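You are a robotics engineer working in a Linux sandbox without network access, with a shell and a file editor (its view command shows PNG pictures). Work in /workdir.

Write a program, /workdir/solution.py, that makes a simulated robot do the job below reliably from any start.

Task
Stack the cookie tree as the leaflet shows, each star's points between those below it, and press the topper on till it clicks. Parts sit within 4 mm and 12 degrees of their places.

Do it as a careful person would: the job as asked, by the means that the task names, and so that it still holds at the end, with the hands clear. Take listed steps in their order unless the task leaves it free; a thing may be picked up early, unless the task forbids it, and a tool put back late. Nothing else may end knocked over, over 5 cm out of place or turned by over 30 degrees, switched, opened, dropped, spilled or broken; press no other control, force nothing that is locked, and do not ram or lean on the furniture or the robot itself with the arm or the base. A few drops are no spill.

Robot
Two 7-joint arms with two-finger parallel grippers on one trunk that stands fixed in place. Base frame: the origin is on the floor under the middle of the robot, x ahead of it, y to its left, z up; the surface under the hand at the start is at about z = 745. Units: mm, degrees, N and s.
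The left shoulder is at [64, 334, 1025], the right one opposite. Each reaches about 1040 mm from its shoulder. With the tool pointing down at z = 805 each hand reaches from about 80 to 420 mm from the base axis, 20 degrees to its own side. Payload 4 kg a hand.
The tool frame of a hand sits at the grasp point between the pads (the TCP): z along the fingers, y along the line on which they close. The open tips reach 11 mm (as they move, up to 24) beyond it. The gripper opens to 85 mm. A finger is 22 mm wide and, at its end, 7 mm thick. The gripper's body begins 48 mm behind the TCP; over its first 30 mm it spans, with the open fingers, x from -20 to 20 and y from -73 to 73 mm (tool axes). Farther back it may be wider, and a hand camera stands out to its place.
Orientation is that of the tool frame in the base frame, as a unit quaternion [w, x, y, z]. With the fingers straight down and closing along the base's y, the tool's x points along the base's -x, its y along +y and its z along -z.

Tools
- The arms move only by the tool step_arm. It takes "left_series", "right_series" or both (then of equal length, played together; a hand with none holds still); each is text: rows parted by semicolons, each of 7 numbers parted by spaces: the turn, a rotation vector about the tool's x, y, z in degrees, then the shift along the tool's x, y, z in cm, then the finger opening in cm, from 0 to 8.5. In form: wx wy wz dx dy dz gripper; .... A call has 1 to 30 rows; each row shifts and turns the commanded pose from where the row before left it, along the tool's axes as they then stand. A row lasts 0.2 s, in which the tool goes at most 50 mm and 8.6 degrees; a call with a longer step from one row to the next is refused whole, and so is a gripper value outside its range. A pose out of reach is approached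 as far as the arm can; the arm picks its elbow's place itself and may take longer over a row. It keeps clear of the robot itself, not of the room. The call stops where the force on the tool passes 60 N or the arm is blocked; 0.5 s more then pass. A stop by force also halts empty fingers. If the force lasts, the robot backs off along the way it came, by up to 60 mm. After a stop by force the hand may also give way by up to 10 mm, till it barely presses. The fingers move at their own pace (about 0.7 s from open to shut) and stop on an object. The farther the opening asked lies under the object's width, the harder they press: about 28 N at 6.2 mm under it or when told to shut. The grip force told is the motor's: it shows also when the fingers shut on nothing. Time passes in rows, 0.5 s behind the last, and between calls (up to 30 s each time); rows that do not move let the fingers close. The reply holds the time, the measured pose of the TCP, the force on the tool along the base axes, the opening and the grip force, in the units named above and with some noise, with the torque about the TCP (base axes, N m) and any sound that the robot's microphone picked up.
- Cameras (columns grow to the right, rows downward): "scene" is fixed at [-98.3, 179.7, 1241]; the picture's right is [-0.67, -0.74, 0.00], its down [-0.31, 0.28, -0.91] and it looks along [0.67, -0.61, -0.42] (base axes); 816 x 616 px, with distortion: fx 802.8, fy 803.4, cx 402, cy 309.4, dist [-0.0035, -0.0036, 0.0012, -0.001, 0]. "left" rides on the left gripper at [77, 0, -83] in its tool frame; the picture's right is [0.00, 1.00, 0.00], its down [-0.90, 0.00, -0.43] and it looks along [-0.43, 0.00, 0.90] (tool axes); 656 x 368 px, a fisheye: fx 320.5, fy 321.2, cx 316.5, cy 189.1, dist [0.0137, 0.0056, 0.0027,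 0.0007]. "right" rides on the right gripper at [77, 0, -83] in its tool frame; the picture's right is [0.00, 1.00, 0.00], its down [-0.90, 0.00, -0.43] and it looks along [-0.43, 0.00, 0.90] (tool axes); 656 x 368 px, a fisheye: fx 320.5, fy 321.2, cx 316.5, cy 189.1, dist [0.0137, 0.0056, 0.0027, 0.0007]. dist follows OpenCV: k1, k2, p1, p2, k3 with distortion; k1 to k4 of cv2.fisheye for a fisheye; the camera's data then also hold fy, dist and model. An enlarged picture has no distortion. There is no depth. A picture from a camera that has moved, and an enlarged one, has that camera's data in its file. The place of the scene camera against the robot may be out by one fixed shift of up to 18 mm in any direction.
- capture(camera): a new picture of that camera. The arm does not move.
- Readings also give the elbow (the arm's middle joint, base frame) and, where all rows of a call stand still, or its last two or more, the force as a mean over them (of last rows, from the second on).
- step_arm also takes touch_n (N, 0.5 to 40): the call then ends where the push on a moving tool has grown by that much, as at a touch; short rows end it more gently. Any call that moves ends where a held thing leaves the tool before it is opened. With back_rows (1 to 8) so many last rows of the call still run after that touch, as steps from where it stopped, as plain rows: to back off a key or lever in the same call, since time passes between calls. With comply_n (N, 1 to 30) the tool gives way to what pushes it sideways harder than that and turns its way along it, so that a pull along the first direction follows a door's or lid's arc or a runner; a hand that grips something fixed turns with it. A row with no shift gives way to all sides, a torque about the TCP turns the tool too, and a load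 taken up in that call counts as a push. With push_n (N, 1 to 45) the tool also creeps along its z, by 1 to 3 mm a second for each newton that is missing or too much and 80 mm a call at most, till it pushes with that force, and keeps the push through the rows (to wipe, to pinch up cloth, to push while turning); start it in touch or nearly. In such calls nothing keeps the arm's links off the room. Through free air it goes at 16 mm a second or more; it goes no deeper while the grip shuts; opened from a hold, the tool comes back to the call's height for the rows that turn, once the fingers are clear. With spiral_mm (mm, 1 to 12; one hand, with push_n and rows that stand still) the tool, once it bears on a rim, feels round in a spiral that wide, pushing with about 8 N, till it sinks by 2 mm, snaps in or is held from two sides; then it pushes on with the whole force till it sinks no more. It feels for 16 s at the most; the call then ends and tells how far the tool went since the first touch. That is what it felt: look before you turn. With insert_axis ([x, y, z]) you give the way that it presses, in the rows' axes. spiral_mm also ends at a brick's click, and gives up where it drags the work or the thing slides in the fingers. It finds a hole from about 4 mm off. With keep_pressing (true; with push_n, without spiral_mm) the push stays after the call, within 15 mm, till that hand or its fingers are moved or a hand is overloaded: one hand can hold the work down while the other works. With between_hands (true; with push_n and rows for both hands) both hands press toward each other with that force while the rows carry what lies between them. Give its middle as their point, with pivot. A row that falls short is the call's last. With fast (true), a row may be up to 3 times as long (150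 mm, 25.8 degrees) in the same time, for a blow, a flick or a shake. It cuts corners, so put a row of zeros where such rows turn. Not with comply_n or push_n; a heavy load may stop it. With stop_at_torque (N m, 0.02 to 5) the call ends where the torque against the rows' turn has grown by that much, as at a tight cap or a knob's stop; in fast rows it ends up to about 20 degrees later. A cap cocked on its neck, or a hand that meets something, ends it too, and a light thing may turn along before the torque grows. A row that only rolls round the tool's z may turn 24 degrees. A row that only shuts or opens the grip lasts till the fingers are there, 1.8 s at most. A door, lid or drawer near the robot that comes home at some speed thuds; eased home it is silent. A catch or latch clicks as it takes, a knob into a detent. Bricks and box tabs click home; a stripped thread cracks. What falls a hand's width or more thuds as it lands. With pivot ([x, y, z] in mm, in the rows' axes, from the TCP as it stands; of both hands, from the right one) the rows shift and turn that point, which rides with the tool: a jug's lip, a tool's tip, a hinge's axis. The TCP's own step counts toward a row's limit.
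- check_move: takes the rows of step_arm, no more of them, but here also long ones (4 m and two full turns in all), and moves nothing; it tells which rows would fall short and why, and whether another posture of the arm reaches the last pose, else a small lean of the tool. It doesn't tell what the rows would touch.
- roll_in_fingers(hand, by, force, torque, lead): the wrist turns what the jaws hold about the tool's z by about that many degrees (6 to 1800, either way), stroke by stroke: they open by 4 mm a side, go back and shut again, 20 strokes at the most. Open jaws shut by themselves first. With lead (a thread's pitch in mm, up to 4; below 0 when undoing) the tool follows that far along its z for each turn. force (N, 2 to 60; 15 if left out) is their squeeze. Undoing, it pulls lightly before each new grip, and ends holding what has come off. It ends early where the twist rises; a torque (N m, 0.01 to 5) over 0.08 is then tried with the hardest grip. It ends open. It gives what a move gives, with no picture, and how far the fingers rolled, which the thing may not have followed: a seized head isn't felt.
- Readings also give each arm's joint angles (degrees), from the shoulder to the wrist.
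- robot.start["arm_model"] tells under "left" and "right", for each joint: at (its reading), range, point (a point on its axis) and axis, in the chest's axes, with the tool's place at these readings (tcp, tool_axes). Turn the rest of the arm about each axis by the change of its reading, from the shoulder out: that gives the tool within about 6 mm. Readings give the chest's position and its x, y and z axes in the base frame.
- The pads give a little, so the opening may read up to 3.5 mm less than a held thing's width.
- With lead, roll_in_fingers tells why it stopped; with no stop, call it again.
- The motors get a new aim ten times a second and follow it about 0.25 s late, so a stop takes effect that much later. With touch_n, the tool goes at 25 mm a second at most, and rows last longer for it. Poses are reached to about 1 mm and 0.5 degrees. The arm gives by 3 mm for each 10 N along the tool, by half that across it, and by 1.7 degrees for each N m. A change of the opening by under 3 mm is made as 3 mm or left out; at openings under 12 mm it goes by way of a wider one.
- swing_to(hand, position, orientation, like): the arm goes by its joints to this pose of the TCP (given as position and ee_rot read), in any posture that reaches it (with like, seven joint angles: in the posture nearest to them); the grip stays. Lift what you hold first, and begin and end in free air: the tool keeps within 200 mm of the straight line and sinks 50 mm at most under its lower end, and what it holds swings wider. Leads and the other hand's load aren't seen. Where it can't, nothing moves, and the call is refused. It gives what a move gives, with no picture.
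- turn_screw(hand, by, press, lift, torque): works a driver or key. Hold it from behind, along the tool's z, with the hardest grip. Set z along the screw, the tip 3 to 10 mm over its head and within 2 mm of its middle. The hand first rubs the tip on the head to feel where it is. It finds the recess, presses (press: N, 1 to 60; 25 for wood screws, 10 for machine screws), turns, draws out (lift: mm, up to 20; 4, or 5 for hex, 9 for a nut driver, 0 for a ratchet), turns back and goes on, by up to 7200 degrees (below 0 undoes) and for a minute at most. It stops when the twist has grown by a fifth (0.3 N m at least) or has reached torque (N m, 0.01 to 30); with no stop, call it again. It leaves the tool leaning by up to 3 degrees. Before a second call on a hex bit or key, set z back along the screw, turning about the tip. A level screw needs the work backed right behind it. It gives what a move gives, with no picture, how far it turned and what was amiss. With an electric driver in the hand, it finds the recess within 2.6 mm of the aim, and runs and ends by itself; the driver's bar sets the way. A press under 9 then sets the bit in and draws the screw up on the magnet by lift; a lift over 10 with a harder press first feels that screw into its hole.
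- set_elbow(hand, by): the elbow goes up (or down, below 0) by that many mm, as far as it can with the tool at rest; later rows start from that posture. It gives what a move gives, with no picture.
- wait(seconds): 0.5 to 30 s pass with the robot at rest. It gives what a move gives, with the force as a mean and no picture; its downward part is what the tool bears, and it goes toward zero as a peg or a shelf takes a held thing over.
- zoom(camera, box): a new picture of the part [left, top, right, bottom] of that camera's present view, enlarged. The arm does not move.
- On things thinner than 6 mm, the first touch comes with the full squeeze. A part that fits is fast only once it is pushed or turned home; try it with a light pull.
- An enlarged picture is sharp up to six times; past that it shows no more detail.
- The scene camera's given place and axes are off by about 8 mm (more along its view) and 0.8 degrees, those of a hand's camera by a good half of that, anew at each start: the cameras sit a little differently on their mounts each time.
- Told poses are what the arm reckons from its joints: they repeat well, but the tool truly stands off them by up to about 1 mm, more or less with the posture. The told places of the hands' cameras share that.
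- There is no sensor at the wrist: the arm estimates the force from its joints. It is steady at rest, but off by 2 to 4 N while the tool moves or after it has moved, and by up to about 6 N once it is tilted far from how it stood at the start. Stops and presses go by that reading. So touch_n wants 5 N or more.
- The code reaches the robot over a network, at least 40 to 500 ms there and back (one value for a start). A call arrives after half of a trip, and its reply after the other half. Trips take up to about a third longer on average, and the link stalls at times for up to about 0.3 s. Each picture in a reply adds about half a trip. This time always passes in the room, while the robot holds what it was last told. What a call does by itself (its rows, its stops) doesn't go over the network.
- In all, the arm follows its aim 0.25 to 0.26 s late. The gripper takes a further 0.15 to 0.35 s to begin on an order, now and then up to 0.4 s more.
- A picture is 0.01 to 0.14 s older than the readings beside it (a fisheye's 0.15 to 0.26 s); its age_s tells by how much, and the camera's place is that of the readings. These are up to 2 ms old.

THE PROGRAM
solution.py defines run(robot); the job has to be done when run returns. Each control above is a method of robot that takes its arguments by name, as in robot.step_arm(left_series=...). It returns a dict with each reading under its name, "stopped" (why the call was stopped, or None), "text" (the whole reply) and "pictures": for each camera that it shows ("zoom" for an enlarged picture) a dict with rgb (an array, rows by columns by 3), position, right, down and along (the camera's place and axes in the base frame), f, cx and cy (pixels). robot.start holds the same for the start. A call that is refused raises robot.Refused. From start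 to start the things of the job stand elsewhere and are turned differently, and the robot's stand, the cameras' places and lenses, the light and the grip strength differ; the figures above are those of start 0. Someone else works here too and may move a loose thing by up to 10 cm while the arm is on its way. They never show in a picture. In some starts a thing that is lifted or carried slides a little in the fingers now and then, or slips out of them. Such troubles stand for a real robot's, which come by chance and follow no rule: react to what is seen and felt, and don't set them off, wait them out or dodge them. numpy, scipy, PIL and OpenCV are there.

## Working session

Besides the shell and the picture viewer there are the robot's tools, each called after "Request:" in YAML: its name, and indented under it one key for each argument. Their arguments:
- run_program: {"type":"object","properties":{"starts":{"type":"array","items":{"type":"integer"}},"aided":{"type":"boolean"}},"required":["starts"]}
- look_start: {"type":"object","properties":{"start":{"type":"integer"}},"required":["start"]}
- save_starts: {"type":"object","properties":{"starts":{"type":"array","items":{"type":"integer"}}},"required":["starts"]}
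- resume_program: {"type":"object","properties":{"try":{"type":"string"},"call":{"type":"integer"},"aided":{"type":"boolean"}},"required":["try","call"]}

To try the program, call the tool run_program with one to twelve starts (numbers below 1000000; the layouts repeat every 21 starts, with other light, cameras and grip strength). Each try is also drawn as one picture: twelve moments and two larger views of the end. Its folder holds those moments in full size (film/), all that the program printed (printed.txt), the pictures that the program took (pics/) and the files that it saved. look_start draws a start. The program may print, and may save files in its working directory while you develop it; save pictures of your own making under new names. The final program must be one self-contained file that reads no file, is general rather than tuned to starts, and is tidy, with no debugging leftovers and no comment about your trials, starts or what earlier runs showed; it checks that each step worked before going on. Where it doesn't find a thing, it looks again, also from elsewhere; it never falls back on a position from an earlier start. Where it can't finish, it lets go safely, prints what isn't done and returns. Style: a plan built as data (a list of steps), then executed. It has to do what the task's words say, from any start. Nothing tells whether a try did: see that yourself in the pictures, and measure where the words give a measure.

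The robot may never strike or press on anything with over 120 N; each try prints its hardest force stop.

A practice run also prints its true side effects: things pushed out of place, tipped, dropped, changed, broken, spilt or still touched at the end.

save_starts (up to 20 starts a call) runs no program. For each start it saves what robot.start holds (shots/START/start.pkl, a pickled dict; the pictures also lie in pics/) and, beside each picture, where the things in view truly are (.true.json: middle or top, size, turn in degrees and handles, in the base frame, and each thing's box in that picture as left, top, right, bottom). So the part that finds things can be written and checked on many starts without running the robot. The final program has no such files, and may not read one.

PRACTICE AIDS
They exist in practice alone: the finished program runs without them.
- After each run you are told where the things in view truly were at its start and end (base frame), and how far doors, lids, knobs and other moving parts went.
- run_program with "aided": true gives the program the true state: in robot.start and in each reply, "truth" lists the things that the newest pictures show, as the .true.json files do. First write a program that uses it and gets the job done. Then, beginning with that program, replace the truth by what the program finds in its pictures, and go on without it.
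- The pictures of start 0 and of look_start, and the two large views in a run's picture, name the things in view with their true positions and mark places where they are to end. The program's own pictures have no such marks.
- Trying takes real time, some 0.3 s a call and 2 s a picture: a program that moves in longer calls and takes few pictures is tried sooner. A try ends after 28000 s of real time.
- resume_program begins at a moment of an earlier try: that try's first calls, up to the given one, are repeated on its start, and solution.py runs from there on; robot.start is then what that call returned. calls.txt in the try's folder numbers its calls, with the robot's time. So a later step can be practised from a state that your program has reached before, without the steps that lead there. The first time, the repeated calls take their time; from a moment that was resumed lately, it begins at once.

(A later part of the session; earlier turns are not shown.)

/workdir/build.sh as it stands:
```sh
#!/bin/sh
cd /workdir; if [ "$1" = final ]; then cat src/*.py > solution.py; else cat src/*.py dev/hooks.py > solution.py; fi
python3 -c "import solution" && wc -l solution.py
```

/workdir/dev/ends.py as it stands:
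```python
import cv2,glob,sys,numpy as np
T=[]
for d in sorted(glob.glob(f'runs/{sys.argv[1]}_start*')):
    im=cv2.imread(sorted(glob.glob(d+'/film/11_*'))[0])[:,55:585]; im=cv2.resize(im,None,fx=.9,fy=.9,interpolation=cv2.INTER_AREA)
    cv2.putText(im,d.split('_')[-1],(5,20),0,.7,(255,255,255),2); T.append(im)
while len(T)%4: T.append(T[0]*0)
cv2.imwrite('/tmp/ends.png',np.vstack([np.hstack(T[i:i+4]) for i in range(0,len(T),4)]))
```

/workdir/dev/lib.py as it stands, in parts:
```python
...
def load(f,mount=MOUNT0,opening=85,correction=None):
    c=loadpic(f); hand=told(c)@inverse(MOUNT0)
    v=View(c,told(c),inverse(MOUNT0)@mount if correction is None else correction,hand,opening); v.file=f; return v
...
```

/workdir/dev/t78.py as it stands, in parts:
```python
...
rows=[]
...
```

Request:
run_program:
  starts: [216,163,104,46]
  aided: true

```text
start 216: the program ran to its end; ended at 320 s after 194 calls; force stops 0; side effects: none; picture: runs/037_start216/film.png
truly, at the start (base frame, mm): marble cookie stand middle [678.0, -444.0, 832.0], turned 176.0 degrees; giant star cookie middle [572.0, -190.0, 766.0], turned -90.0 degrees; ring mint middle [545.0, -392.0, 751.0], turned 115.0 degrees; large star cookie middle [572.0, -680.0, 766.0], turned -77.0 degrees; ring mint middle [389.0, -396.0, 751.0], turned 12.0 degrees; broad star cookie middle [694.0, -245.0, 766.0], turned -64.0 degrees; ring mint middle [732.0, -36.0, 751.0], turned -132.0 degrees; medium star cookie middle [694.0, -625.0, 766.0], turned -51.0 degrees; ring mint middle [533.0, -860.0, 751.0], turned 78.0 degrees; small star cookie middle [687.0, -130.0, 766.0], turned -38.0 degrees; ring mint middle [452.0, -467.0, 751.0], turned 133.0 degrees; tiny star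 cookie middle [687.0, -740.0, 766.0], turned -25.0 degrees; ring mint middle [670.0, -829.0, 751.0], turned -50.0 degrees; gold sugar topper middle [532.0, -790.0, 781.0], turned -90.0 degrees; pale cooling board middle [627.0, -195.0, 753.0], turned -90.0 degrees; dark cooling board middle [627.0, -675.0, 753.0], turned -90.0 degrees
truly, at the end (base frame, mm): marble cookie stand middle [678.0, -444.0, 832.0], turned 176.0 degrees; giant star cookie middle [677.0, -444.0, 772.0], turned -150.0 degrees; ring mint middle [678.0, -444.0, 784.0], turned 68.0 degrees; large star cookie middle [678.0, -444.0, 795.0], turned -60.0 degrees; ring mint middle [389.0, -396.0, 751.0], turned 12.0 degrees; broad star cookie middle [694.0, -245.0, 766.0], turned -64.0 degrees; ring mint middle [732.0, -36.0, 751.0], turned -132.0 degrees; medium star cookie middle [694.0, -625.0, 766.0], turned -51.0 degrees; ring mint middle [533.0, -860.0, 751.0], turned 78.0 degrees; small star cookie middle [687.0, -130.0, 766.0], turned -38.0 degrees; ring mint middle [452.0, -467.0, 751.0], turned 133.0 degrees; tiny star cookie middle [687.0, -740.0, 766.0], turned -25.0 degrees; ring mint middle [670.0, -829.0, 751.0], turned -50.0 degrees; gold sugar topper middle [532.0, -790.0, 781.0], turned -90.0 degrees; dark cooling board middle [627.0, -675.0, 753.0], turned -90.0 degrees
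The cookie tree is done.

start 163: the program ran to its end; ended at 347 s after 204 calls; force stops 0; side effects: none; picture: runs/037_start163/film.png
truly, at the start (base frame, mm): marble cookie stand middle [585.0, -487.0, 832.0], turned -95.0 degrees; giant star cookie middle [565.0, -253.0, 766.0], turned -89.0 degrees; ring mint middle [523.0, -165.0, 761.0], turned -174.0 degrees; large star cookie middle [572.0, -730.0, 766.0], turned -77.0 degrees; ring mint middle [367.0, -370.0, 751.0], turned -129.0 degrees; broad star cookie middle [689.0, -305.0, 766.0], turned -63.0 degrees; ring mint middle [610.0, -52.0, 751.0], turned -7.0 degrees; medium star cookie middle [694.0, -675.0, 766.0], turned -51.0 degrees; ring mint middle [450.0, -839.0, 751.0], turned 173.0 degrees; small star cookie middle [679.0, -190.0, 766.0], turned -37.0 degrees; ring mint middle [443.0, -420.0, 751.0], turned -126.0 degrees; tiny star cookie middle [687.0, -790.0, 766.0], turned -25.0 degrees; ring mint middle [386.0, -550.0, 751.0], turned -152.0 degrees; gold sugar topper middle [554.0, -833.0, 781.0], turned -122.0 degrees
truly, at the end (base frame, mm): marble cookie stand middle [585.0, -487.0, 832.0], turned -95.0 degrees; giant star cookie middle [585.0, -487.0, 772.0], turned -89.0 degrees; ring mint middle [523.0, -165.0, 761.0], turned -174.0 degrees; large star cookie middle [585.0, -486.0, 795.0], turned -60.0 degrees; ring mint middle [367.0, -370.0, 751.0], turned -129.0 degrees; broad star cookie middle [689.0, -305.0, 766.0], turned -63.0 degrees; ring mint middle [610.0, -52.0, 751.0], turned -7.0 degrees; medium star cookie middle [694.0, -675.0, 766.0], turned -51.0 degrees; ring mint middle [586.0, -486.0, 784.0], turned 71.0 degrees;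 small star cookie middle [679.0, -190.0, 766.0], turned -37.0 degrees; ring mint middle [443.0, -420.0, 751.0], turned -126.0 degrees; tiny star cookie middle [687.0, -790.0, 766.0], turned -25.0 degrees; ring mint middle [386.0, -550.0, 751.0], turned -152.0 degrees; gold sugar topper middle [554.0, -833.0, 781.0], turned -123.0 degrees; pale cooling board middle [620.0, -256.0, 753.0], turned -89.0 degrees
The cookie tree is done.

start 104: the program ran to its end; ended at 348 s after 209 calls; force stops 0; side effects: none; picture: runs/037_start104/film.png
truly, at the start (base frame, mm): marble cookie stand middle [550.0, -427.0, 832.0], turned -92.0 degrees; giant star cookie middle [572.0, -190.0, 766.0], turned -90.0 degrees; ring mint middle [690.0, -389.0, 751.0], turned -137.0 degrees; large star cookie middle [562.0, -716.0, 766.0], turned -81.0 degrees; ring mint middle [419.0, -362.0, 751.0], turned 142.0 degrees; broad star cookie middle [694.0, -245.0, 766.0], turned -64.0 degrees; ring mint middle [445.0, -266.0, 751.0], turned -107.0 degrees; medium star cookie middle [687.0, -669.0, 766.0], turned -55.0 degrees; ring mint middle [352.0, -600.0, 751.0], turned -45.0 degrees; small star cookie middle [687.0, -130.0, 766.0], turned -38.0 degrees; ring mint middle [374.0, -444.0, 751.0], turned 114.0 degrees; tiny star cookie middle [673.0, -784.0, 766.0], turned -29.0 degrees; ring mint middle [779.0, -723.0, 751.0], turned -42.0 degrees; gold sugar topper middle [504.0, -810.0, 781.0], turned 13.0 degrees; dark cooling board middle [617.0, -715.0, 753.0], turned -94.0 degrees; pale cooling board middle [627.0, -195.0, 753.0], turned -90.0 degrees
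truly, at the end (base frame, mm): marble cookie stand middle [550.0, -427.0, 832.0], turned -92.0 degrees; giant star cookie middle [550.0, -426.0, 772.0], turned -150.0 degrees; ring mint middle [550.0, -427.0, 784.0], turned -111.0 degrees; large star cookie middle [549.0, -426.0, 795.0], turned -60.0 degrees; ring mint middle [419.0, -362.0, 751.0], turned 142.0 degrees; broad star cookie middle [694.0, -245.0, 766.0], turned -64.0 degrees; ring mint middle [445.0, -266.0, 751.0], turned -107.0 degrees; medium star cookie middle [687.0, -669.0, 766.0], turned -55.0 degrees; ring mint middle [352.0, -600.0, 751.0], turned -45.0 degrees; small star cookie middle [687.0, -130.0, 766.0], turned -38.0 degrees; ring mint middle [374.0, -444.0, 751.0], turned 114.0 degrees; tiny star cookie middle [673.0, -784.0, 766.0], turned -29.0 degrees; ring mint middle [779.0, -723.0, 751.0], turned -42.0 degrees; gold sugar topper middle [504.0, -810.0, 781.0], turned 13.0 degrees
The cookie tree is done.

start 46: the program ran to its end; ended at 324 s after 197 calls; force stops 0; side effects: none; picture: runs/037_start46/film.png
truly, at the start (base frame, mm): marble cookie stand middle [562.0, -495.0, 832.0], turned -98.0 degrees; giant star cookie middle [572.0, -240.0, 766.0], turned -90.0 degrees; ring mint middle [442.0, -134.0, 751.0], turned 125.0 degrees; large star cookie middle [561.0, -764.0, 766.0], turned -76.0 degrees; ring mint middle [450.0, -346.0, 751.0], turned 0.0 degrees; broad star cookie middle [694.0, -295.0, 766.0], turned -64.0 degrees; ring mint middle [546.0, -135.0, 761.0], turned -98.0 degrees; medium star cookie middle [682.0, -707.0, 766.0], turned -50.0 degrees; ring mint middle [723.0, -429.0, 751.0], turned 126.0 degrees; small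 star cookie middle [687.0, -180.0, 766.0], turned -38.0 degrees; ring mint middle [448.0, -532.0, 751.0], turned 102.0 degrees; tiny star cookie middle [677.0, -822.0, 766.0], turned -24.0 degrees; ring mint middle [792.0, -751.0, 751.0], turned -69.0 degrees; gold sugar topper middle [522.0, -874.0, 781.0], turned -89.0 degrees; pale cooling board middle [627.0, -245.0, 753.0], turned -90.0 degrees; dark cooling board middle [616.0, -758.0, 753.0], turned -89.0 degrees
truly, at the end (base frame, mm): marble cookie stand middle [562.0, -495.0, 832.0], turned -98.0 degrees; giant star cookie middle [562.0, -495.0, 772.0], turned -90.0 degrees; ring mint middle [442.0, -134.0, 751.0], turned 125.0 degrees; large star cookie middle [563.0, -495.0, 795.0], turned -60.0 degrees; ring mint middle [450.0, -346.0, 751.0], turned 0.0 degrees; broad star cookie middle [694.0, -295.0, 766.0], turned -64.0 degrees; ring mint middle [546.0, -135.0, 761.0], turned -98.0 degrees; medium star cookie middle [682.0, -707.0, 766.0], turned -50.0 degrees; ring mint middle [563.0, -495.0, 784.0], turned 108.0 degrees; small star cookie middle [687.0, -180.0, 766.0], turned -38.0 degrees; ring mint middle [448.0, -532.0, 751.0], turned 102.0 degrees; tiny star cookie middle [677.0, -822.0, 766.0], turned -24.0 degrees; ring mint middle [792.0, -751.0, 751.0], turned -69.0 degrees; gold sugar topper middle [522.0, -874.0, 781.0], turned -89.0 degrees; pale cooling board middle [627.0, -245.0, 753.0], turned -90.0 degrees
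The cookie tree is done.
```

```bash
cd /workdir && ./build.sh final && rm -rf src_v25 && cp -r src src_v25 && cp solution.py dev/final_v25.py && grep -n "open(\|pickle\|truth\|hook" solution.py; ls -d runs/*_start22? runs/*_start23? 2>/dev/null; python3 dev/t78.py >/dev/null; python3 - <<'E'
import pickle
for r in pickle.load(open('/tmp/rows.pkl','rb')):
    if r['run'].startswith('037'): print(r['run'],r['kind'],'threaded at',r['thr'].round(1),'lean',r['lean'],r['catch'])
E
```

```text
1841 solution.py
037_start104 giant threaded at [-0.9  0. ] lean 0.0 False
037_start104 mint threaded at [-0.  -0.1] lean 0.0 False
037_start104 large threaded at [-1.3 -0.1] lean 7.8 True
037_start104 large threaded at [-1.8 -0. ] lean 0.4 False
037_start163 giant threaded at [-1.3 -0.4] lean 0.3 False
037_start163 mint threaded at [0.5 0.5] lean 0.2 False
037_start163 large threaded at [-0.4 -0. ] lean 0.1 False
037_start216 giant threaded at [-0.  1.] lean 0.0 False
037_start216 mint threaded at [ 0.3 -0.6] lean 0.2 False
037_start216 large threaded at [-0.4  0.1] lean 0.4 False
037_start46 giant threaded at [-0.6  0. ] lean 0.3 False
037_start46 mint threaded at [ 0.5 -0.2] lean 0.1 False
037_start46 large threaded at [-0.7 -0. ] lean 0.1 False
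```

Request:
run_program:
  starts: [220,221,222,223,224,225,226,227,228,229]

```text
start 220: the program ran to its end; ended at 1510 s after 901 calls; force stops 0; side effects: none; picture: runs/038_start220/film.png
truly, at the start (base frame, mm): marble cookie stand middle [540.0, -427.0, 832.0], turned -82.0 degrees; giant star cookie middle [499.0, -138.0, 766.0], turned -92.0 degrees; ring mint middle [860.0, -125.0, 751.0], turned -55.0 degrees; large star cookie middle [572.0, -680.0, 766.0], turned -77.0 degrees; ring mint middle [405.0, -352.0, 751.0], turned 118.0 degrees; broad star cookie middle [618.0, -198.0, 766.0], turned -66.0 degrees; ring mint middle [682.0, -387.0, 751.0], turned -122.0 degrees; medium star cookie middle [694.0, -625.0, 766.0], turned -51.0 degrees; ring mint middle [373.0, -693.0, 751.0], turned 115.0 degrees; small star cookie middle [616.0, -82.0, 766.0], turned -40.0 degrees; ring mint middle [855.0, -654.0, 751.0], turned -58.0 degrees; tiny star cookie middle [687.0, -740.0, 766.0], turned -25.0 degrees; ring mint middle [519.0, -883.0, 751.0], turned 152.0 degrees; gold sugar topper middle [532.0, -790.0, 781.0], turned -90.0 degrees; pale cooling board middle [554.0, -145.0, 753.0], turned -92.0 degrees; dark cooling board middle [627.0, -675.0, 753.0], turned -90.0 degrees
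truly, at the end (base frame, mm): marble cookie stand middle [541.0, -426.0, 832.0], turned -82.0 degrees; giant star cookie middle [540.0, -426.0, 772.0], turned -150.0 degrees; ring mint middle [541.0, -426.0, 875.0], turned 28.0 degrees; large star cookie middle [541.0, -426.0, 795.0], turned -1.0 degrees; ring mint middle [541.0, -425.0, 852.0], turned 83.0 degrees; broad star cookie middle [541.0, -426.0, 818.0], turned 30.0 degrees; ring mint middle [541.0, -425.0, 807.0], turned -121.0 degrees; medium star cookie middle [541.0, -425.0, 841.0], turned -60.0 degrees; ring mint middle [542.0, -426.0, 829.0], turned -28.0 degrees; small star cookie middle [541.0, -425.0, 864.0], turned -90.0 degrees; ring mint middle [541.0, -425.0, 898.0], turned -9.0 degrees; tiny star cookie middle [541.0, -426.0, 887.0], turned 0.0 degrees; ring mint middle [541.0, -425.0, 784.0], turned -102.0 degrees; gold sugar topper middle [541.0, -426.0, 932.0], turned -149.0 degrees; dark cooling board middle [627.0, -675.0, 753.0], turned -90.0 degrees; pale cooling board middle [554.0, -145.0, 753.0], turned -92.0 degrees
put on part 5, the broad star: stopped in row 4 (right hand): the held thing left the tool; the commanded pose is now the measured one
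put on part 5, the broad star: the broad star cannot go on the dowel as it is held
put on part 6, the mint: stopped in row 12 (right hand): the held thing left the tool; the commanded pose is now the measured one
put on part 10, the mint: the mint does not go down the dowel
put on part 10, the mint: the mint is not where it was
The cookie tree is done.

start 221: the program ran to its end; ended at 937 s after 543 calls; force stops 0; side effects: none; picture: runs/038_start221/film.png
truly, at the start (base frame, mm): marble cookie stand middle [579.0, -421.0, 832.0], turned -86.0 degrees; giant star cookie middle [572.0, -190.0, 766.0], turned -90.0 degrees; ring mint middle [425.0, -314.0, 751.0], turned 127.0 degrees; large star cookie middle [563.0, -671.0, 766.0], turned -81.0 degrees; ring mint middle [735.0, -429.0, 751.0], turned -26.0 degrees; broad star cookie middle [694.0, -245.0, 766.0], turned -64.0 degrees; ring mint middle [499.0, -14.0, 751.0], turned 38.0 degrees; medium star cookie middle [688.0, -624.0, 766.0], turned -55.0 degrees; ring mint middle [542.0, -864.0, 751.0], turned -119.0 degrees; small star cookie middle [687.0, -130.0, 766.0], turned -38.0 degrees; ring mint middle [342.0, -452.0, 751.0], turned 69.0 degrees; tiny star cookie middle [674.0, -738.0, 766.0], turned -29.0 degrees; ring mint middle [812.0, -731.0, 751.0], turned 111.0 degrees; gold sugar topper middle [516.0, -778.0, 781.0], turned -94.0 degrees; dark cooling board middle [618.0, -669.0, 753.0], turned -94.0 degrees; pale cooling board middle [627.0, -195.0, 753.0], turned -90.0 degrees
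truly, at the end (base frame, mm): marble cookie stand middle [579.0, -422.0, 832.0], turned -85.0 degrees; giant star cookie middle [578.0, -422.0, 772.0], turned -150.0 degrees; ring mint middle [579.0, -421.0, 852.0], turned 82.0 degrees; large star cookie middle [579.0, -421.0, 795.0], turned -60.0 degrees; broad star cookie middle [578.0, -422.0, 818.0], turned -89.0 degrees; ring mint middle [579.0, -421.0, 829.0], turned -44.0 degrees; medium star cookie middle [578.0, -422.0, 841.0], turned -59.0 degrees; ring mint middle [579.0, -422.0, 784.0], turned -32.0 degrees; small star cookie middle [578.0, -422.0, 864.0], turned -29.0 degrees; ring mint middle [580.0, -421.0, 875.0], turned 11.0 degrees; tiny star cookie middle [579.0, -422.0, 887.0], turned 61.0 degrees; ring mint middle [579.0, -421.0, 898.0], turned -178.0 degrees; gold sugar topper middle [579.0, -422.0, 932.0], turned -149.0 degrees; dark cooling board middle [618.0, -669.0, 753.0], turned -94.0 degrees
put on part 6, the mint: stopped in row 18 (right hand): the held thing left the tool; the commanded pose is now the measured one
The cookie tree is done.

start 222: the program ran to its end; ended at 1292 s after 599 calls; force stops 0; side effects: none; picture: runs/038_start222/film.png
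truly, at the start (base frame, mm): marble cookie stand middle [568.0, -430.0, 832.0], turned -84.0 degrees; giant star cookie middle [572.0, -190.0, 766.0], turned -90.0 degrees; ring mint middle [689.0, -391.0, 751.0], turned 143.0 degrees; large star cookie middle [572.0, -680.0, 766.0], turned -77.0 degrees; ring mint middle [645.0, 5.0, 751.0], turned -113.0 degrees; broad star cookie middle [694.0, -245.0, 766.0], turned -64.0 degrees; ring mint middle [509.0, -10.0, 751.0], turned 110.0 degrees; medium star cookie middle [694.0, -625.0, 766.0], turned -51.0 degrees; ring mint middle [460.0, -622.0, 751.0], turned 116.0 degrees; small star cookie middle [687.0, -130.0, 766.0], turned -38.0 degrees; ring mint middle [696.0, -493.0, 751.0], turned -175.0 degrees; tiny star cookie middle [687.0, -740.0, 766.0], turned -25.0 degrees; ring mint middle [612.0, -817.0, 757.0], turned 18.0 degrees; gold sugar topper middle [532.0, -790.0, 781.0], turned -90.0 degrees; dark cooling board middle [627.0, -675.0, 753.0], turned -90.0 degrees; cookie tree leaflet middle [875.0, -446.0, 878.0], turned -90.0 degrees
truly, at the end (base frame, mm): marble cookie stand middle [568.0, -430.0, 832.0], turned -84.0 degrees; giant star cookie middle [569.0, -430.0, 772.0], turned -150.0 degrees; ring mint middle [569.0, -430.0, 875.0], turned -99.0 degrees; large star cookie middle [568.0, -431.0, 795.0], turned -61.0 degrees; ring mint middle [568.0, -429.0, 807.0], turned -144.0 degrees; broad star cookie middle [568.0, -430.0, 818.0], turned -91.0 degrees; ring mint middle [568.0, -431.0, 829.0], turned 68.0 degrees; medium star cookie middle [568.0, -430.0, 841.0], turned -61.0 degrees; ring mint middle [568.0, -430.0, 852.0], turned 128.0 degrees; small star cookie middle [568.0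, -430.0, 864.0], turned -31.0 degrees; ring mint middle [568.0, -429.0, 784.0], turned 69.0 degrees; tiny star cookie middle [568.0, -431.0, 887.0], turned 0.0 degrees; ring mint middle [568.0, -430.0, 898.0], turned 150.0 degrees; gold sugar topper middle [568.0, -430.0, 932.0], turned -150.0 degrees; dark cooling board middle [627.0, -675.0, 753.0], turned -90.0 degrees
put on part 2, the mint: the mint is not where it was
put on part 6, the mint: stopped in row 16 (right hand): the held thing left the tool; the commanded pose is now the measured one
The cookie tree is done.

start 223: the program ran to its end; ended at 2584 s after 1030 calls; force stops 0; side effects: none; picture: runs/038_start223/film.png
truly, at the start (base frame, mm): marble cookie stand middle [587.0, -437.0, 832.0], turned -98.0 degrees; giant star cookie middle [572.0, -190.0, 766.0], turned -90.0 degrees; ring mint middle [465.0, -236.0, 751.0], turned 74.0 degrees; large star cookie middle [572.0, -680.0, 766.0], turned -77.0 degrees; ring mint middle [862.0, -164.0, 751.0], turned -107.0 degrees; broad star cookie middle [694.0, -245.0, 766.0], turned -64.0 degrees; ring mint middle [426.0, -459.0, 751.0], turned -146.0 degrees; medium star cookie middle [694.0, -625.0, 766.0], turned -51.0 degrees; ring mint middle [452.0, -687.0, 751.0], turned 37.0 degrees; small star cookie middle [687.0, -130.0, 766.0], turned -38.0 degrees; ring mint middle [362.0, -723.0, 751.0], turned -8.0 degrees; tiny star cookie middle [687.0, -740.0, 766.0], turned -25.0 degrees; ring mint middle [572.0, -848.0, 751.0], turned 171.0 degrees; gold sugar topper middle [532.0, -790.0, 781.0], turned -90.0 degrees; pale cooling board middle [627.0, -195.0, 753.0], turned -90.0 degrees
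truly, at the end (base frame, mm): marble cookie stand middle [587.0, -437.0, 832.0], turned -98.0 degrees; giant star cookie middle [587.0, -438.0, 772.0], turned -149.0 degrees; ring mint middle [588.0, -437.0, 852.0], turned -178.0 degrees; large star cookie middle [587.0, -438.0, 795.0], turned -59.0 degrees; ring mint middle [587.0, -436.0, 875.0], turned -42.0 degrees; broad star cookie middle [588.0, -437.0, 818.0], turned -89.0 degrees; ring mint middle [588.0, -437.0, 829.0], turned 164.0 degrees; medium star cookie middle [587.0, -438.0, 841.0], turned -59.0 degrees; ring mint middle [587.0, -438.0, 807.0], turned 41.0 degrees; small star cookie middle [587.0, -438.0, 864.0], turned -29.0 degrees; ring mint middle [588.0, -437.0, 784.0], turned -5.0 degrees; tiny star cookie middle [588.0, -437.0, 887.0], turned 120.0 degrees; ring mint middle [587.0, -437.0, 898.0], turned -98.0 degrees; gold sugar topper middle [587.0, -437.0, 932.0], turned 31.0 degrees; dark cooling board middle [627.0, -675.0, 753.0], turned -90.0 degrees
put on part 2, the mint: the mint is not where it was
put on part 8, the mint: stopped in row 3 (right hand): the held thing left the tool; the commanded pose is now the measured one
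put on part 10, the mint: stopped in row 27 (right hand): the held thing left the tool; the commanded pose is now the measured one
put on part 11, the tiny star: stopped in row 19 (right hand): the held thing left the tool; the commanded pose is now the measured one
put on part 11, the tiny star: the tiny star had to be pushed into the open
put on part 11, the tiny star: the tiny star cannot go on the dowel as it is held
put on part 11, the tiny star: the tiny star cannot go on the dowel as it is held
true up the stars and press the topper on: stopped in row 18 (right hand): the held thing left the tool; the commanded pose is now the measured one
true up the stars and press the topper on: the topper cannot go on the dowel as it is held
true up the stars and press the topper on: the topper cannot go on the dowel as it is held
true up the stars and press the topper on: the topper cannot go on the dowel as it is held
The cookie tree is done.

start 224: the program ran to its end; ended at 1022 s after 546 calls; force stops 0; side effects: none; picture: runs/038_start224/film.png
truly, at the start (base frame, mm): marble cookie stand middle [649.0, -472.0, 832.0], turned -174.0 degrees; giant star cookie middle [569.0, -217.0, 766.0], turned -92.0 degrees; ring mint middle [373.0, -371.0, 751.0], turned -92.0 degrees; large star cookie middle [457.0, -758.0, 766.0], turned -82.0 degrees; ring mint middle [733.0, -75.0, 757.0], turned 179.0 degrees; broad star cookie middle [689.0, -276.0, 766.0], turned -66.0 degrees; ring mint middle [569.0, -112.0, 761.0], turned -38.0 degrees; medium star cookie middle [583.0, -714.0, 766.0], turned -56.0 degrees; ring mint middle [485.0, -873.0, 761.0], turned 18.0 degrees; small star cookie middle [686.0, -161.0, 766.0], turned -40.0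 degrees; ring mint middle [679.0, -629.0, 751.0], turned -178.0 degrees; tiny star cookie middle [567.0, -828.0, 766.0], turned -30.0 degrees; ring mint middle [404.0, -507.0, 751.0], turned 111.0 degrees; gold sugar topper middle [408.0, -865.0, 781.0], turned -95.0 degrees; dark cooling board middle [512.0, -758.0, 753.0], turned -95.0 degrees; pale cooling board middle [624.0, -224.0, 753.0], turned -92.0 degrees
truly, at the end (base frame, mm): marble cookie stand middle [649.0, -472.0, 832.0], turned -174.0 degrees; giant star cookie middle [649.0, -473.0, 772.0], turned -149.0 degrees; ring mint middle [650.0, -472.0, 852.0], turned -133.0 degrees; large star cookie middle [648.0, -473.0, 795.0], turned -59.0 degrees; ring mint middle [650.0, -472.0, 898.0], turned 101.0 degrees; broad star cookie middle [648.0, -472.0, 818.0], turned -29.0 degrees; ring mint middle [649.0, -472.0, 807.0], turned -73.0 degrees; medium star cookie middle [649.0, -472.0, 841.0], turned -59.0 degrees; ring mint middle [650.0, -472.0, 875.0], turned 64.0 degrees; small star cookie middle [648.0, -473.0, 864.0], turned -29.0 degrees; ring mint middle [650.0, -473.0, 784.0], turned -171.0 degrees; tiny star cookie middle [649.0, -473.0, 887.0], turned 1.0 degrees; ring mint middle [649.0, -473.0, 829.0], turned 71.0 degrees; gold sugar topper middle [649.0, -472.0, 932.0], turned -149.0 degrees; dark cooling board middle [512.0, -758.0, 753.0], turned -95.0 degrees; pale cooling board middle [624.0, -224.0, 753.0], turned -92.0 degrees
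put on part 12, the mint: the mint cannot go on the dowel as it is held
The cookie tree is done.

start 225: the program ran to its end; ended at 923 s after 507 calls; force stops 0; side effects: none; picture: runs/038_start225/film.png
truly, at the start (base frame, mm): marble cookie stand middle [579.0, -422.0, 832.0], turned -94.0 degrees; giant star cookie middle [576.0, -176.0, 766.0], turned -90.0 degrees; ring mint middle [400.0, -375.0, 751.0], turned 35.0 degrees; large star cookie middle [537.0, -721.0, 766.0], turned -69.0 degrees; ring mint middle [472.0, -407.0, 751.0], turned 88.0 degrees; broad star cookie middle [698.0, -232.0, 766.0], turned -64.0 degrees; ring mint middle [528.0, -299.0, 761.0], turned -67.0 degrees; medium star cookie middle [650.0, -649.0, 766.0], turned -43.0 degrees; ring mint middle [737.0, -454.0, 751.0], turned 176.0 degrees; small star cookie middle [692.0, -117.0, 766.0], turned -38.0 degrees; ring mint middle [708.0, -516.0, 751.0], turned 69.0 degrees; tiny star cookie middle [660.0, -764.0, 766.0], turned -17.0 degrees; ring mint middle [741.0, -793.0, 757.0], turned 141.0 degrees; gold sugar topper middle [522.0, -841.0, 781.0], turned -22.0 degrees; pale cooling board middle [631.0, -181.0, 753.0], turned -90.0 degrees; dark cooling board middle [591.0, -709.0, 753.0], turned -82.0 degrees
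truly, at the end (base frame, mm): marble cookie stand middle [579.0, -422.0, 832.0], turned -94.0 degrees; giant star cookie middle [580.0, -422.0, 772.0], turned -150.0 degrees; ring mint middle [579.0, -422.0, 829.0], turned -37.0 degrees; large star cookie middle [578.0, -422.0, 795.0], turned -61.0 degrees; ring mint middle [579.0, -421.0, 875.0], turned 71.0 degrees; broad star cookie middle [579.0, -422.0, 818.0], turned -91.0 degrees; ring mint middle [579.0, -421.0, 852.0], turned 27.0 degrees; medium star cookie middle [578.0, -422.0, 841.0], turned 59.0 degrees; ring mint middle [580.0, -422.0, 784.0], turned -134.0 degrees; small star cookie middle [579.0, -423.0, 864.0], turned -31.0 degrees; ring mint middle [580.0, -422.0, 807.0], turned 91.0 degrees; tiny star cookie middle [579.0, -423.0, 887.0], turned 59.0 degrees; ring mint middle [580.0, -422.0, 898.0], turned -147.0 degrees; gold sugar topper middle [579.0, -422.0, 932.0], turned 30.0 degrees; dark cooling board middle [591.0, -709.0, 753.0], turned -82.0 degrees
The cookie tree is done.

start 226: the program ran to its end; ended at 970 s after 499 calls; force stops 0; side effects: none; picture: runs/038_start226/film.png
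truly, at the start (base frame, mm): marble cookie stand middle [585.0, -487.0, 832.0], turned -95.0 degrees; giant star cookie middle [565.0, -253.0, 766.0], turned -89.0 degrees; ring mint middle [523.0, -165.0, 761.0], turned -174.0 degrees; large star cookie middle [572.0, -730.0, 766.0], turned -77.0 degrees; ring mint middle [367.0, -370.0, 751.0], turned -129.0 degrees; broad star cookie middle [689.0, -305.0, 766.0], turned -63.0 degrees; ring mint middle [610.0, -52.0, 751.0], turned -7.0 degrees; medium star cookie middle [694.0, -675.0, 766.0], turned -51.0 degrees; ring mint middle [450.0, -839.0, 751.0], turned 173.0 degrees; small star cookie middle [679.0, -190.0, 766.0], turned -37.0 degrees; ring mint middle [443.0, -420.0, 751.0], turned -126.0 degrees; tiny star cookie middle [687.0, -790.0, 766.0], turned -25.0 degrees; ring mint middle [386.0, -550.0, 751.0], turned -152.0 degrees; gold sugar topper middle [554.0, -833.0, 781.0], turned -122.0 degrees; pale cooling board middle [620.0, -256.0, 753.0], turned -89.0 degrees
truly, at the end (base frame, mm): marble cookie stand middle [586.0, -487.0, 832.0], turned -95.0 degrees; giant star cookie middle [585.0, -487.0, 772.0], turned -89.0 degrees; ring mint middle [586.0, -486.0, 829.0], turned 114.0 degrees; large star cookie middle [586.0, -486.0, 795.0], turned -59.0 degrees; ring mint middle [585.0, -487.0, 898.0], turned -168.0 degrees; broad star cookie middle [586.0, -487.0, 818.0], turned -28.0 degrees; ring mint middle [586.0, -486.0, 807.0], turned -39.0 degrees; medium star cookie middle [586.0, -487.0, 841.0], turned -58.0 degrees; ring mint middle [586.0, -487.0, 784.0], turned -171.0 degrees; small star cookie middle [585.0, -487.0, 864.0], turned -28.0 degrees; ring mint middle [586.0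, -487.0, 852.0], turned -142.0 degrees; tiny star cookie middle [586.0, -487.0, 887.0], turned 62.0 degrees; ring mint middle [586.0, -487.0, 875.0], turned 176.0 degrees; gold sugar topper middle [586.0, -487.0, 932.0], turned -148.0 degrees; pale cooling board middle [620.0, -256.0, 753.0], turned -89.0 degrees
The cookie tree is done.

start 227: the program ran to its end; ended at 900 s after 538 calls; force stops 0; side effects: none; picture: runs/038_start227/film.png
truly, at the start (base frame, mm): marble cookie stand middle [408.0, -392.0, 832.0], turned -178.0 degrees; giant star cookie middle [530.0, -139.0, 766.0], turned -98.0 degrees; ring mint middle [590.0, -444.0, 751.0], turned -7.0 degrees; large star cookie middle [569.0, -658.0, 766.0], turned -77.0 degrees; ring mint middle [598.0, 1.0, 757.0], turned -178.0 degrees; broad star cookie middle [644.0, -210.0, 766.0], turned -72.0 degrees; ring mint middle [768.0, -142.0, 751.0], turned -138.0 degrees; medium star cookie middle [691.0, -604.0, 766.0], turned -51.0 degrees; ring mint middle [638.0, -373.0, 751.0], turned -54.0 degrees; small star cookie middle [653.0, -95.0, 766.0], turned -46.0 degrees; ring mint middle [727.0, -343.0, 751.0], turned -35.0 degrees; tiny star cookie middle [683.0, -719.0, 766.0], turned -25.0 degrees; ring mint middle [794.0, -737.0, 751.0], turned 124.0 degrees; gold sugar topper middle [528.0, -768.0, 781.0], turned -90.0 degrees; dark cooling board middle [624.0, -654.0, 753.0], turned -90.0 degrees
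truly, at the end (base frame, mm): marble cookie stand middle [408.0, -392.0, 832.0], turned -178.0 degrees; giant star cookie middle [408.0, -393.0, 772.0], turned -148.0 degrees; ring mint middle [408.0, -392.0, 829.0], turned 22.0 degrees; large star cookie middle [408.0, -393.0, 795.0], turned 2.0 degrees; ring mint middle [408.0, -392.0, 898.0], turned -137.0 degrees; broad star cookie middle [408.0, -393.0, 818.0], turned -88.0 degrees; ring mint middle [409.0, -392.0, 852.0], turned -54.0 degrees; medium star cookie middle [408.0, -393.0, 841.0], turned 1.0 degrees; ring mint middle [407.0, -393.0, 807.0], turned -63.0 degrees; small star cookie middle [408.0, -393.0, 864.0], turned -29.0 degrees; ring mint middle [409.0, -392.0, 784.0], turned 2.0 degrees; tiny star cookie middle [408.0, -393.0, 887.0], turned 61.0 degrees; ring mint middle [408.0, -392.0, 875.0], turned -129.0 degrees; gold sugar topper middle [408.0, -392.0, 932.0], turned -148.0 degrees; dark cooling board middle [624.0, -654.0, 753.0], turned -90.0 degrees
put on part 8, the mint: the mint is not where it was
The cookie tree is done.

start 228: the program ran to its end; ended at 1099 s after 650 calls; force stops 0; side effects: none; picture: runs/038_start228/film.png
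truly, at the start (base frame, mm): marble cookie stand middle [608.0, -440.0, 832.0], turned -92.0 degrees; giant star cookie middle [622.0, -190.0, 766.0], turned -90.0 degrees; ring mint middle [475.0, -402.0, 751.0], turned 156.0 degrees; large star cookie middle [619.0, -724.0, 766.0], turned -75.0 degrees; ring mint middle [499.0, -271.0, 751.0], turned 2.0 degrees; broad star cookie middle [744.0, -245.0, 766.0], turned -64.0 degrees; ring mint middle [445.0, -221.0, 751.0], turned -106.0 degrees; medium star cookie middle [739.0, -665.0, 766.0], turned -49.0 degrees; ring mint middle [744.0, -472.0, 751.0], turned -6.0 degrees; small star cookie middle [737.0, -130.0, 766.0], turned -38.0 degrees; ring mint middle [776.0, -416.0, 751.0], turned -38.0 degrees; tiny star cookie middle [736.0, -780.0, 766.0], turned -23.0 degrees; ring mint middle [423.0, -630.0, 751.0], turned -132.0 degrees; gold sugar topper middle [583.0, -835.0, 781.0], turned -88.0 degrees; dark cooling board middle [674.0, -717.0, 753.0], turned -88.0 degrees; pale cooling board middle [677.0, -195.0, 753.0], turned -90.0 degrees
truly, at the end (base frame, mm): marble cookie stand middle [609.0, -441.0, 832.0], turned -93.0 degrees; giant star cookie middle [609.0, -440.0, 772.0], turned -89.0 degrees; ring mint middle [609.0, -440.0, 852.0], turned 130.0 degrees; large star cookie middle [609.0, -441.0, 795.0], turned -59.0 degrees; ring mint middle [609.0, -441.0, 898.0], turned -50.0 degrees; broad star cookie middle [609.0, -441.0, 818.0], turned 31.0 degrees; ring mint middle [609.0, -441.0, 875.0], turned 174.0 degrees; medium star cookie middle [609.0, -441.0, 841.0], turned 60.0 degrees; ring mint middle [609.0, -440.0, 807.0], turned 9.0 degrees; small star cookie middle [608.0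, -440.0, 864.0], turned -30.0 degrees; tiny star cookie middle [609.0, -441.0, 887.0], turned 60.0 degrees; ring mint middle [608.0, -441.0, 829.0], turned -153.0 degrees; gold sugar topper middle [609.0, -441.0, 932.0], turned 32.0 degrees
put on part 8, the mint: the mint is not where it was
true up the stars and press the topper on: the topper cannot go on the dowel as it is held
The cookie tree is done.

start 229: the program ran to its end; ended at 851 s after 532 calls; force stops 0; side effects: none; picture: runs/038_start229/film.png
truly, at the start (base frame, mm): marble cookie stand middle [615.0, -433.0, 832.0], turned -83.0 degrees; giant star cookie middle [551.0, -186.0, 766.0], turned -91.0 degrees; ring mint middle [415.0, -577.0, 751.0], turned 139.0 degrees; large star cookie middle [572.0, -680.0, 766.0], turned -77.0 degrees; ring mint middle [471.0, -326.0, 757.0], turned -164.0 degrees; broad star cookie middle [671.0, -244.0, 766.0], turned -65.0 degrees; ring mint middle [612.0, 4.0, 751.0], turned 52.0 degrees; medium star cookie middle [694.0, -625.0, 766.0], turned -51.0 degrees; ring mint middle [738.0, -808.0, 761.0], turned 110.0 degrees; small star cookie middle [667.0, -129.0, 766.0], turned -39.0 degrees; ring mint middle [445.0, -523.0, 751.0], turned 5.0 degrees; tiny star cookie middle [687.0, -740.0, 766.0], turned -25.0 degrees; ring mint middle [835.0, -711.0, 751.0], turned -62.0 degrees; gold sugar topper middle [532.0, -790.0, 781.0], turned -90.0 degrees; pale cooling board middle [606.0, -192.0, 753.0], turned -91.0 degrees; dark cooling board middle [627.0, -675.0, 753.0], turned -90.0 degrees
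truly, at the end (base frame, mm): marble cookie stand middle [615.0, -433.0, 832.0], turned -83.0 degrees; giant star cookie middle [615.0, -432.0, 772.0], turned -151.0 degrees; ring mint middle [615.0, -433.0, 807.0], turned 139.0 degrees; large star cookie middle [615.0, -432.0, 795.0], turned -62.0 degrees; ring mint middle [615.0, -433.0, 875.0], turned 39.0 degrees; broad star cookie middle [614.0, -433.0, 818.0], turned 28.0 degrees; ring mint middle [615.0, -432.0, 784.0], turned -6.0 degrees; medium star cookie middle [615.0, -433.0, 841.0], turned -62.0 degrees; ring mint middle [615.0, -433.0, 852.0], turned 177.0 degrees; small star cookie middle [614.0, -433.0, 864.0], turned -32.0 degrees; ring mint middle [615.0, -433.0, 829.0], turned -36.0 degrees; tiny star cookie middle [615.0, -433.0, 887.0], turned 58.0 degrees; ring mint middle [615.0, -432.0, 898.0], turned -10.0 degrees; gold sugar topper middle [615.0, -433.0, 932.0], turned -92.0 degrees; dark cooling board middle [627.0, -675.0, 753.0], turned -90.0 degrees; pale cooling board middle [606.0, -192.0, 753.0], turned -91.0 degrees
put on part 12, the mint: the arm fell short
The cookie tree is done.
```

```bash
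cd /workdir && cmp solution.py runs/038_start220/solution.py && echo same && python3 dev/ends.py 038 && python3 - <<'E'
import cv2,glob,numpy as np
T=[]
for s in (220,221,223,228):
    fs=sorted(glob.glob(f'runs/038_start{s}/pics/*.png'),key=lambda f:int(f.split('/')[-1].split('_')[0]))
    f=sorted(glob.glob(f'runs/038_start{s}/film/11_*'))[0]; im=cv2.imread(f); print(s,im.shape,fs[-1])
    T.append(im)
cv2.imwrite('/tmp/e4.png',np.vstack([np.hstack(T[:2]),np.hstack(T[2:])]))
E
```

```text
same
220 (400, 640, 3) runs/038_start220/pics/956_zoom.png
221 (400, 640, 3) runs/038_start221/pics/590_zoom.png
223 (400, 640, 3) runs/038_start223/pics/1095_zoom.png
228 (400, 640, 3) runs/038_start228/pics/701_zoom.png
```

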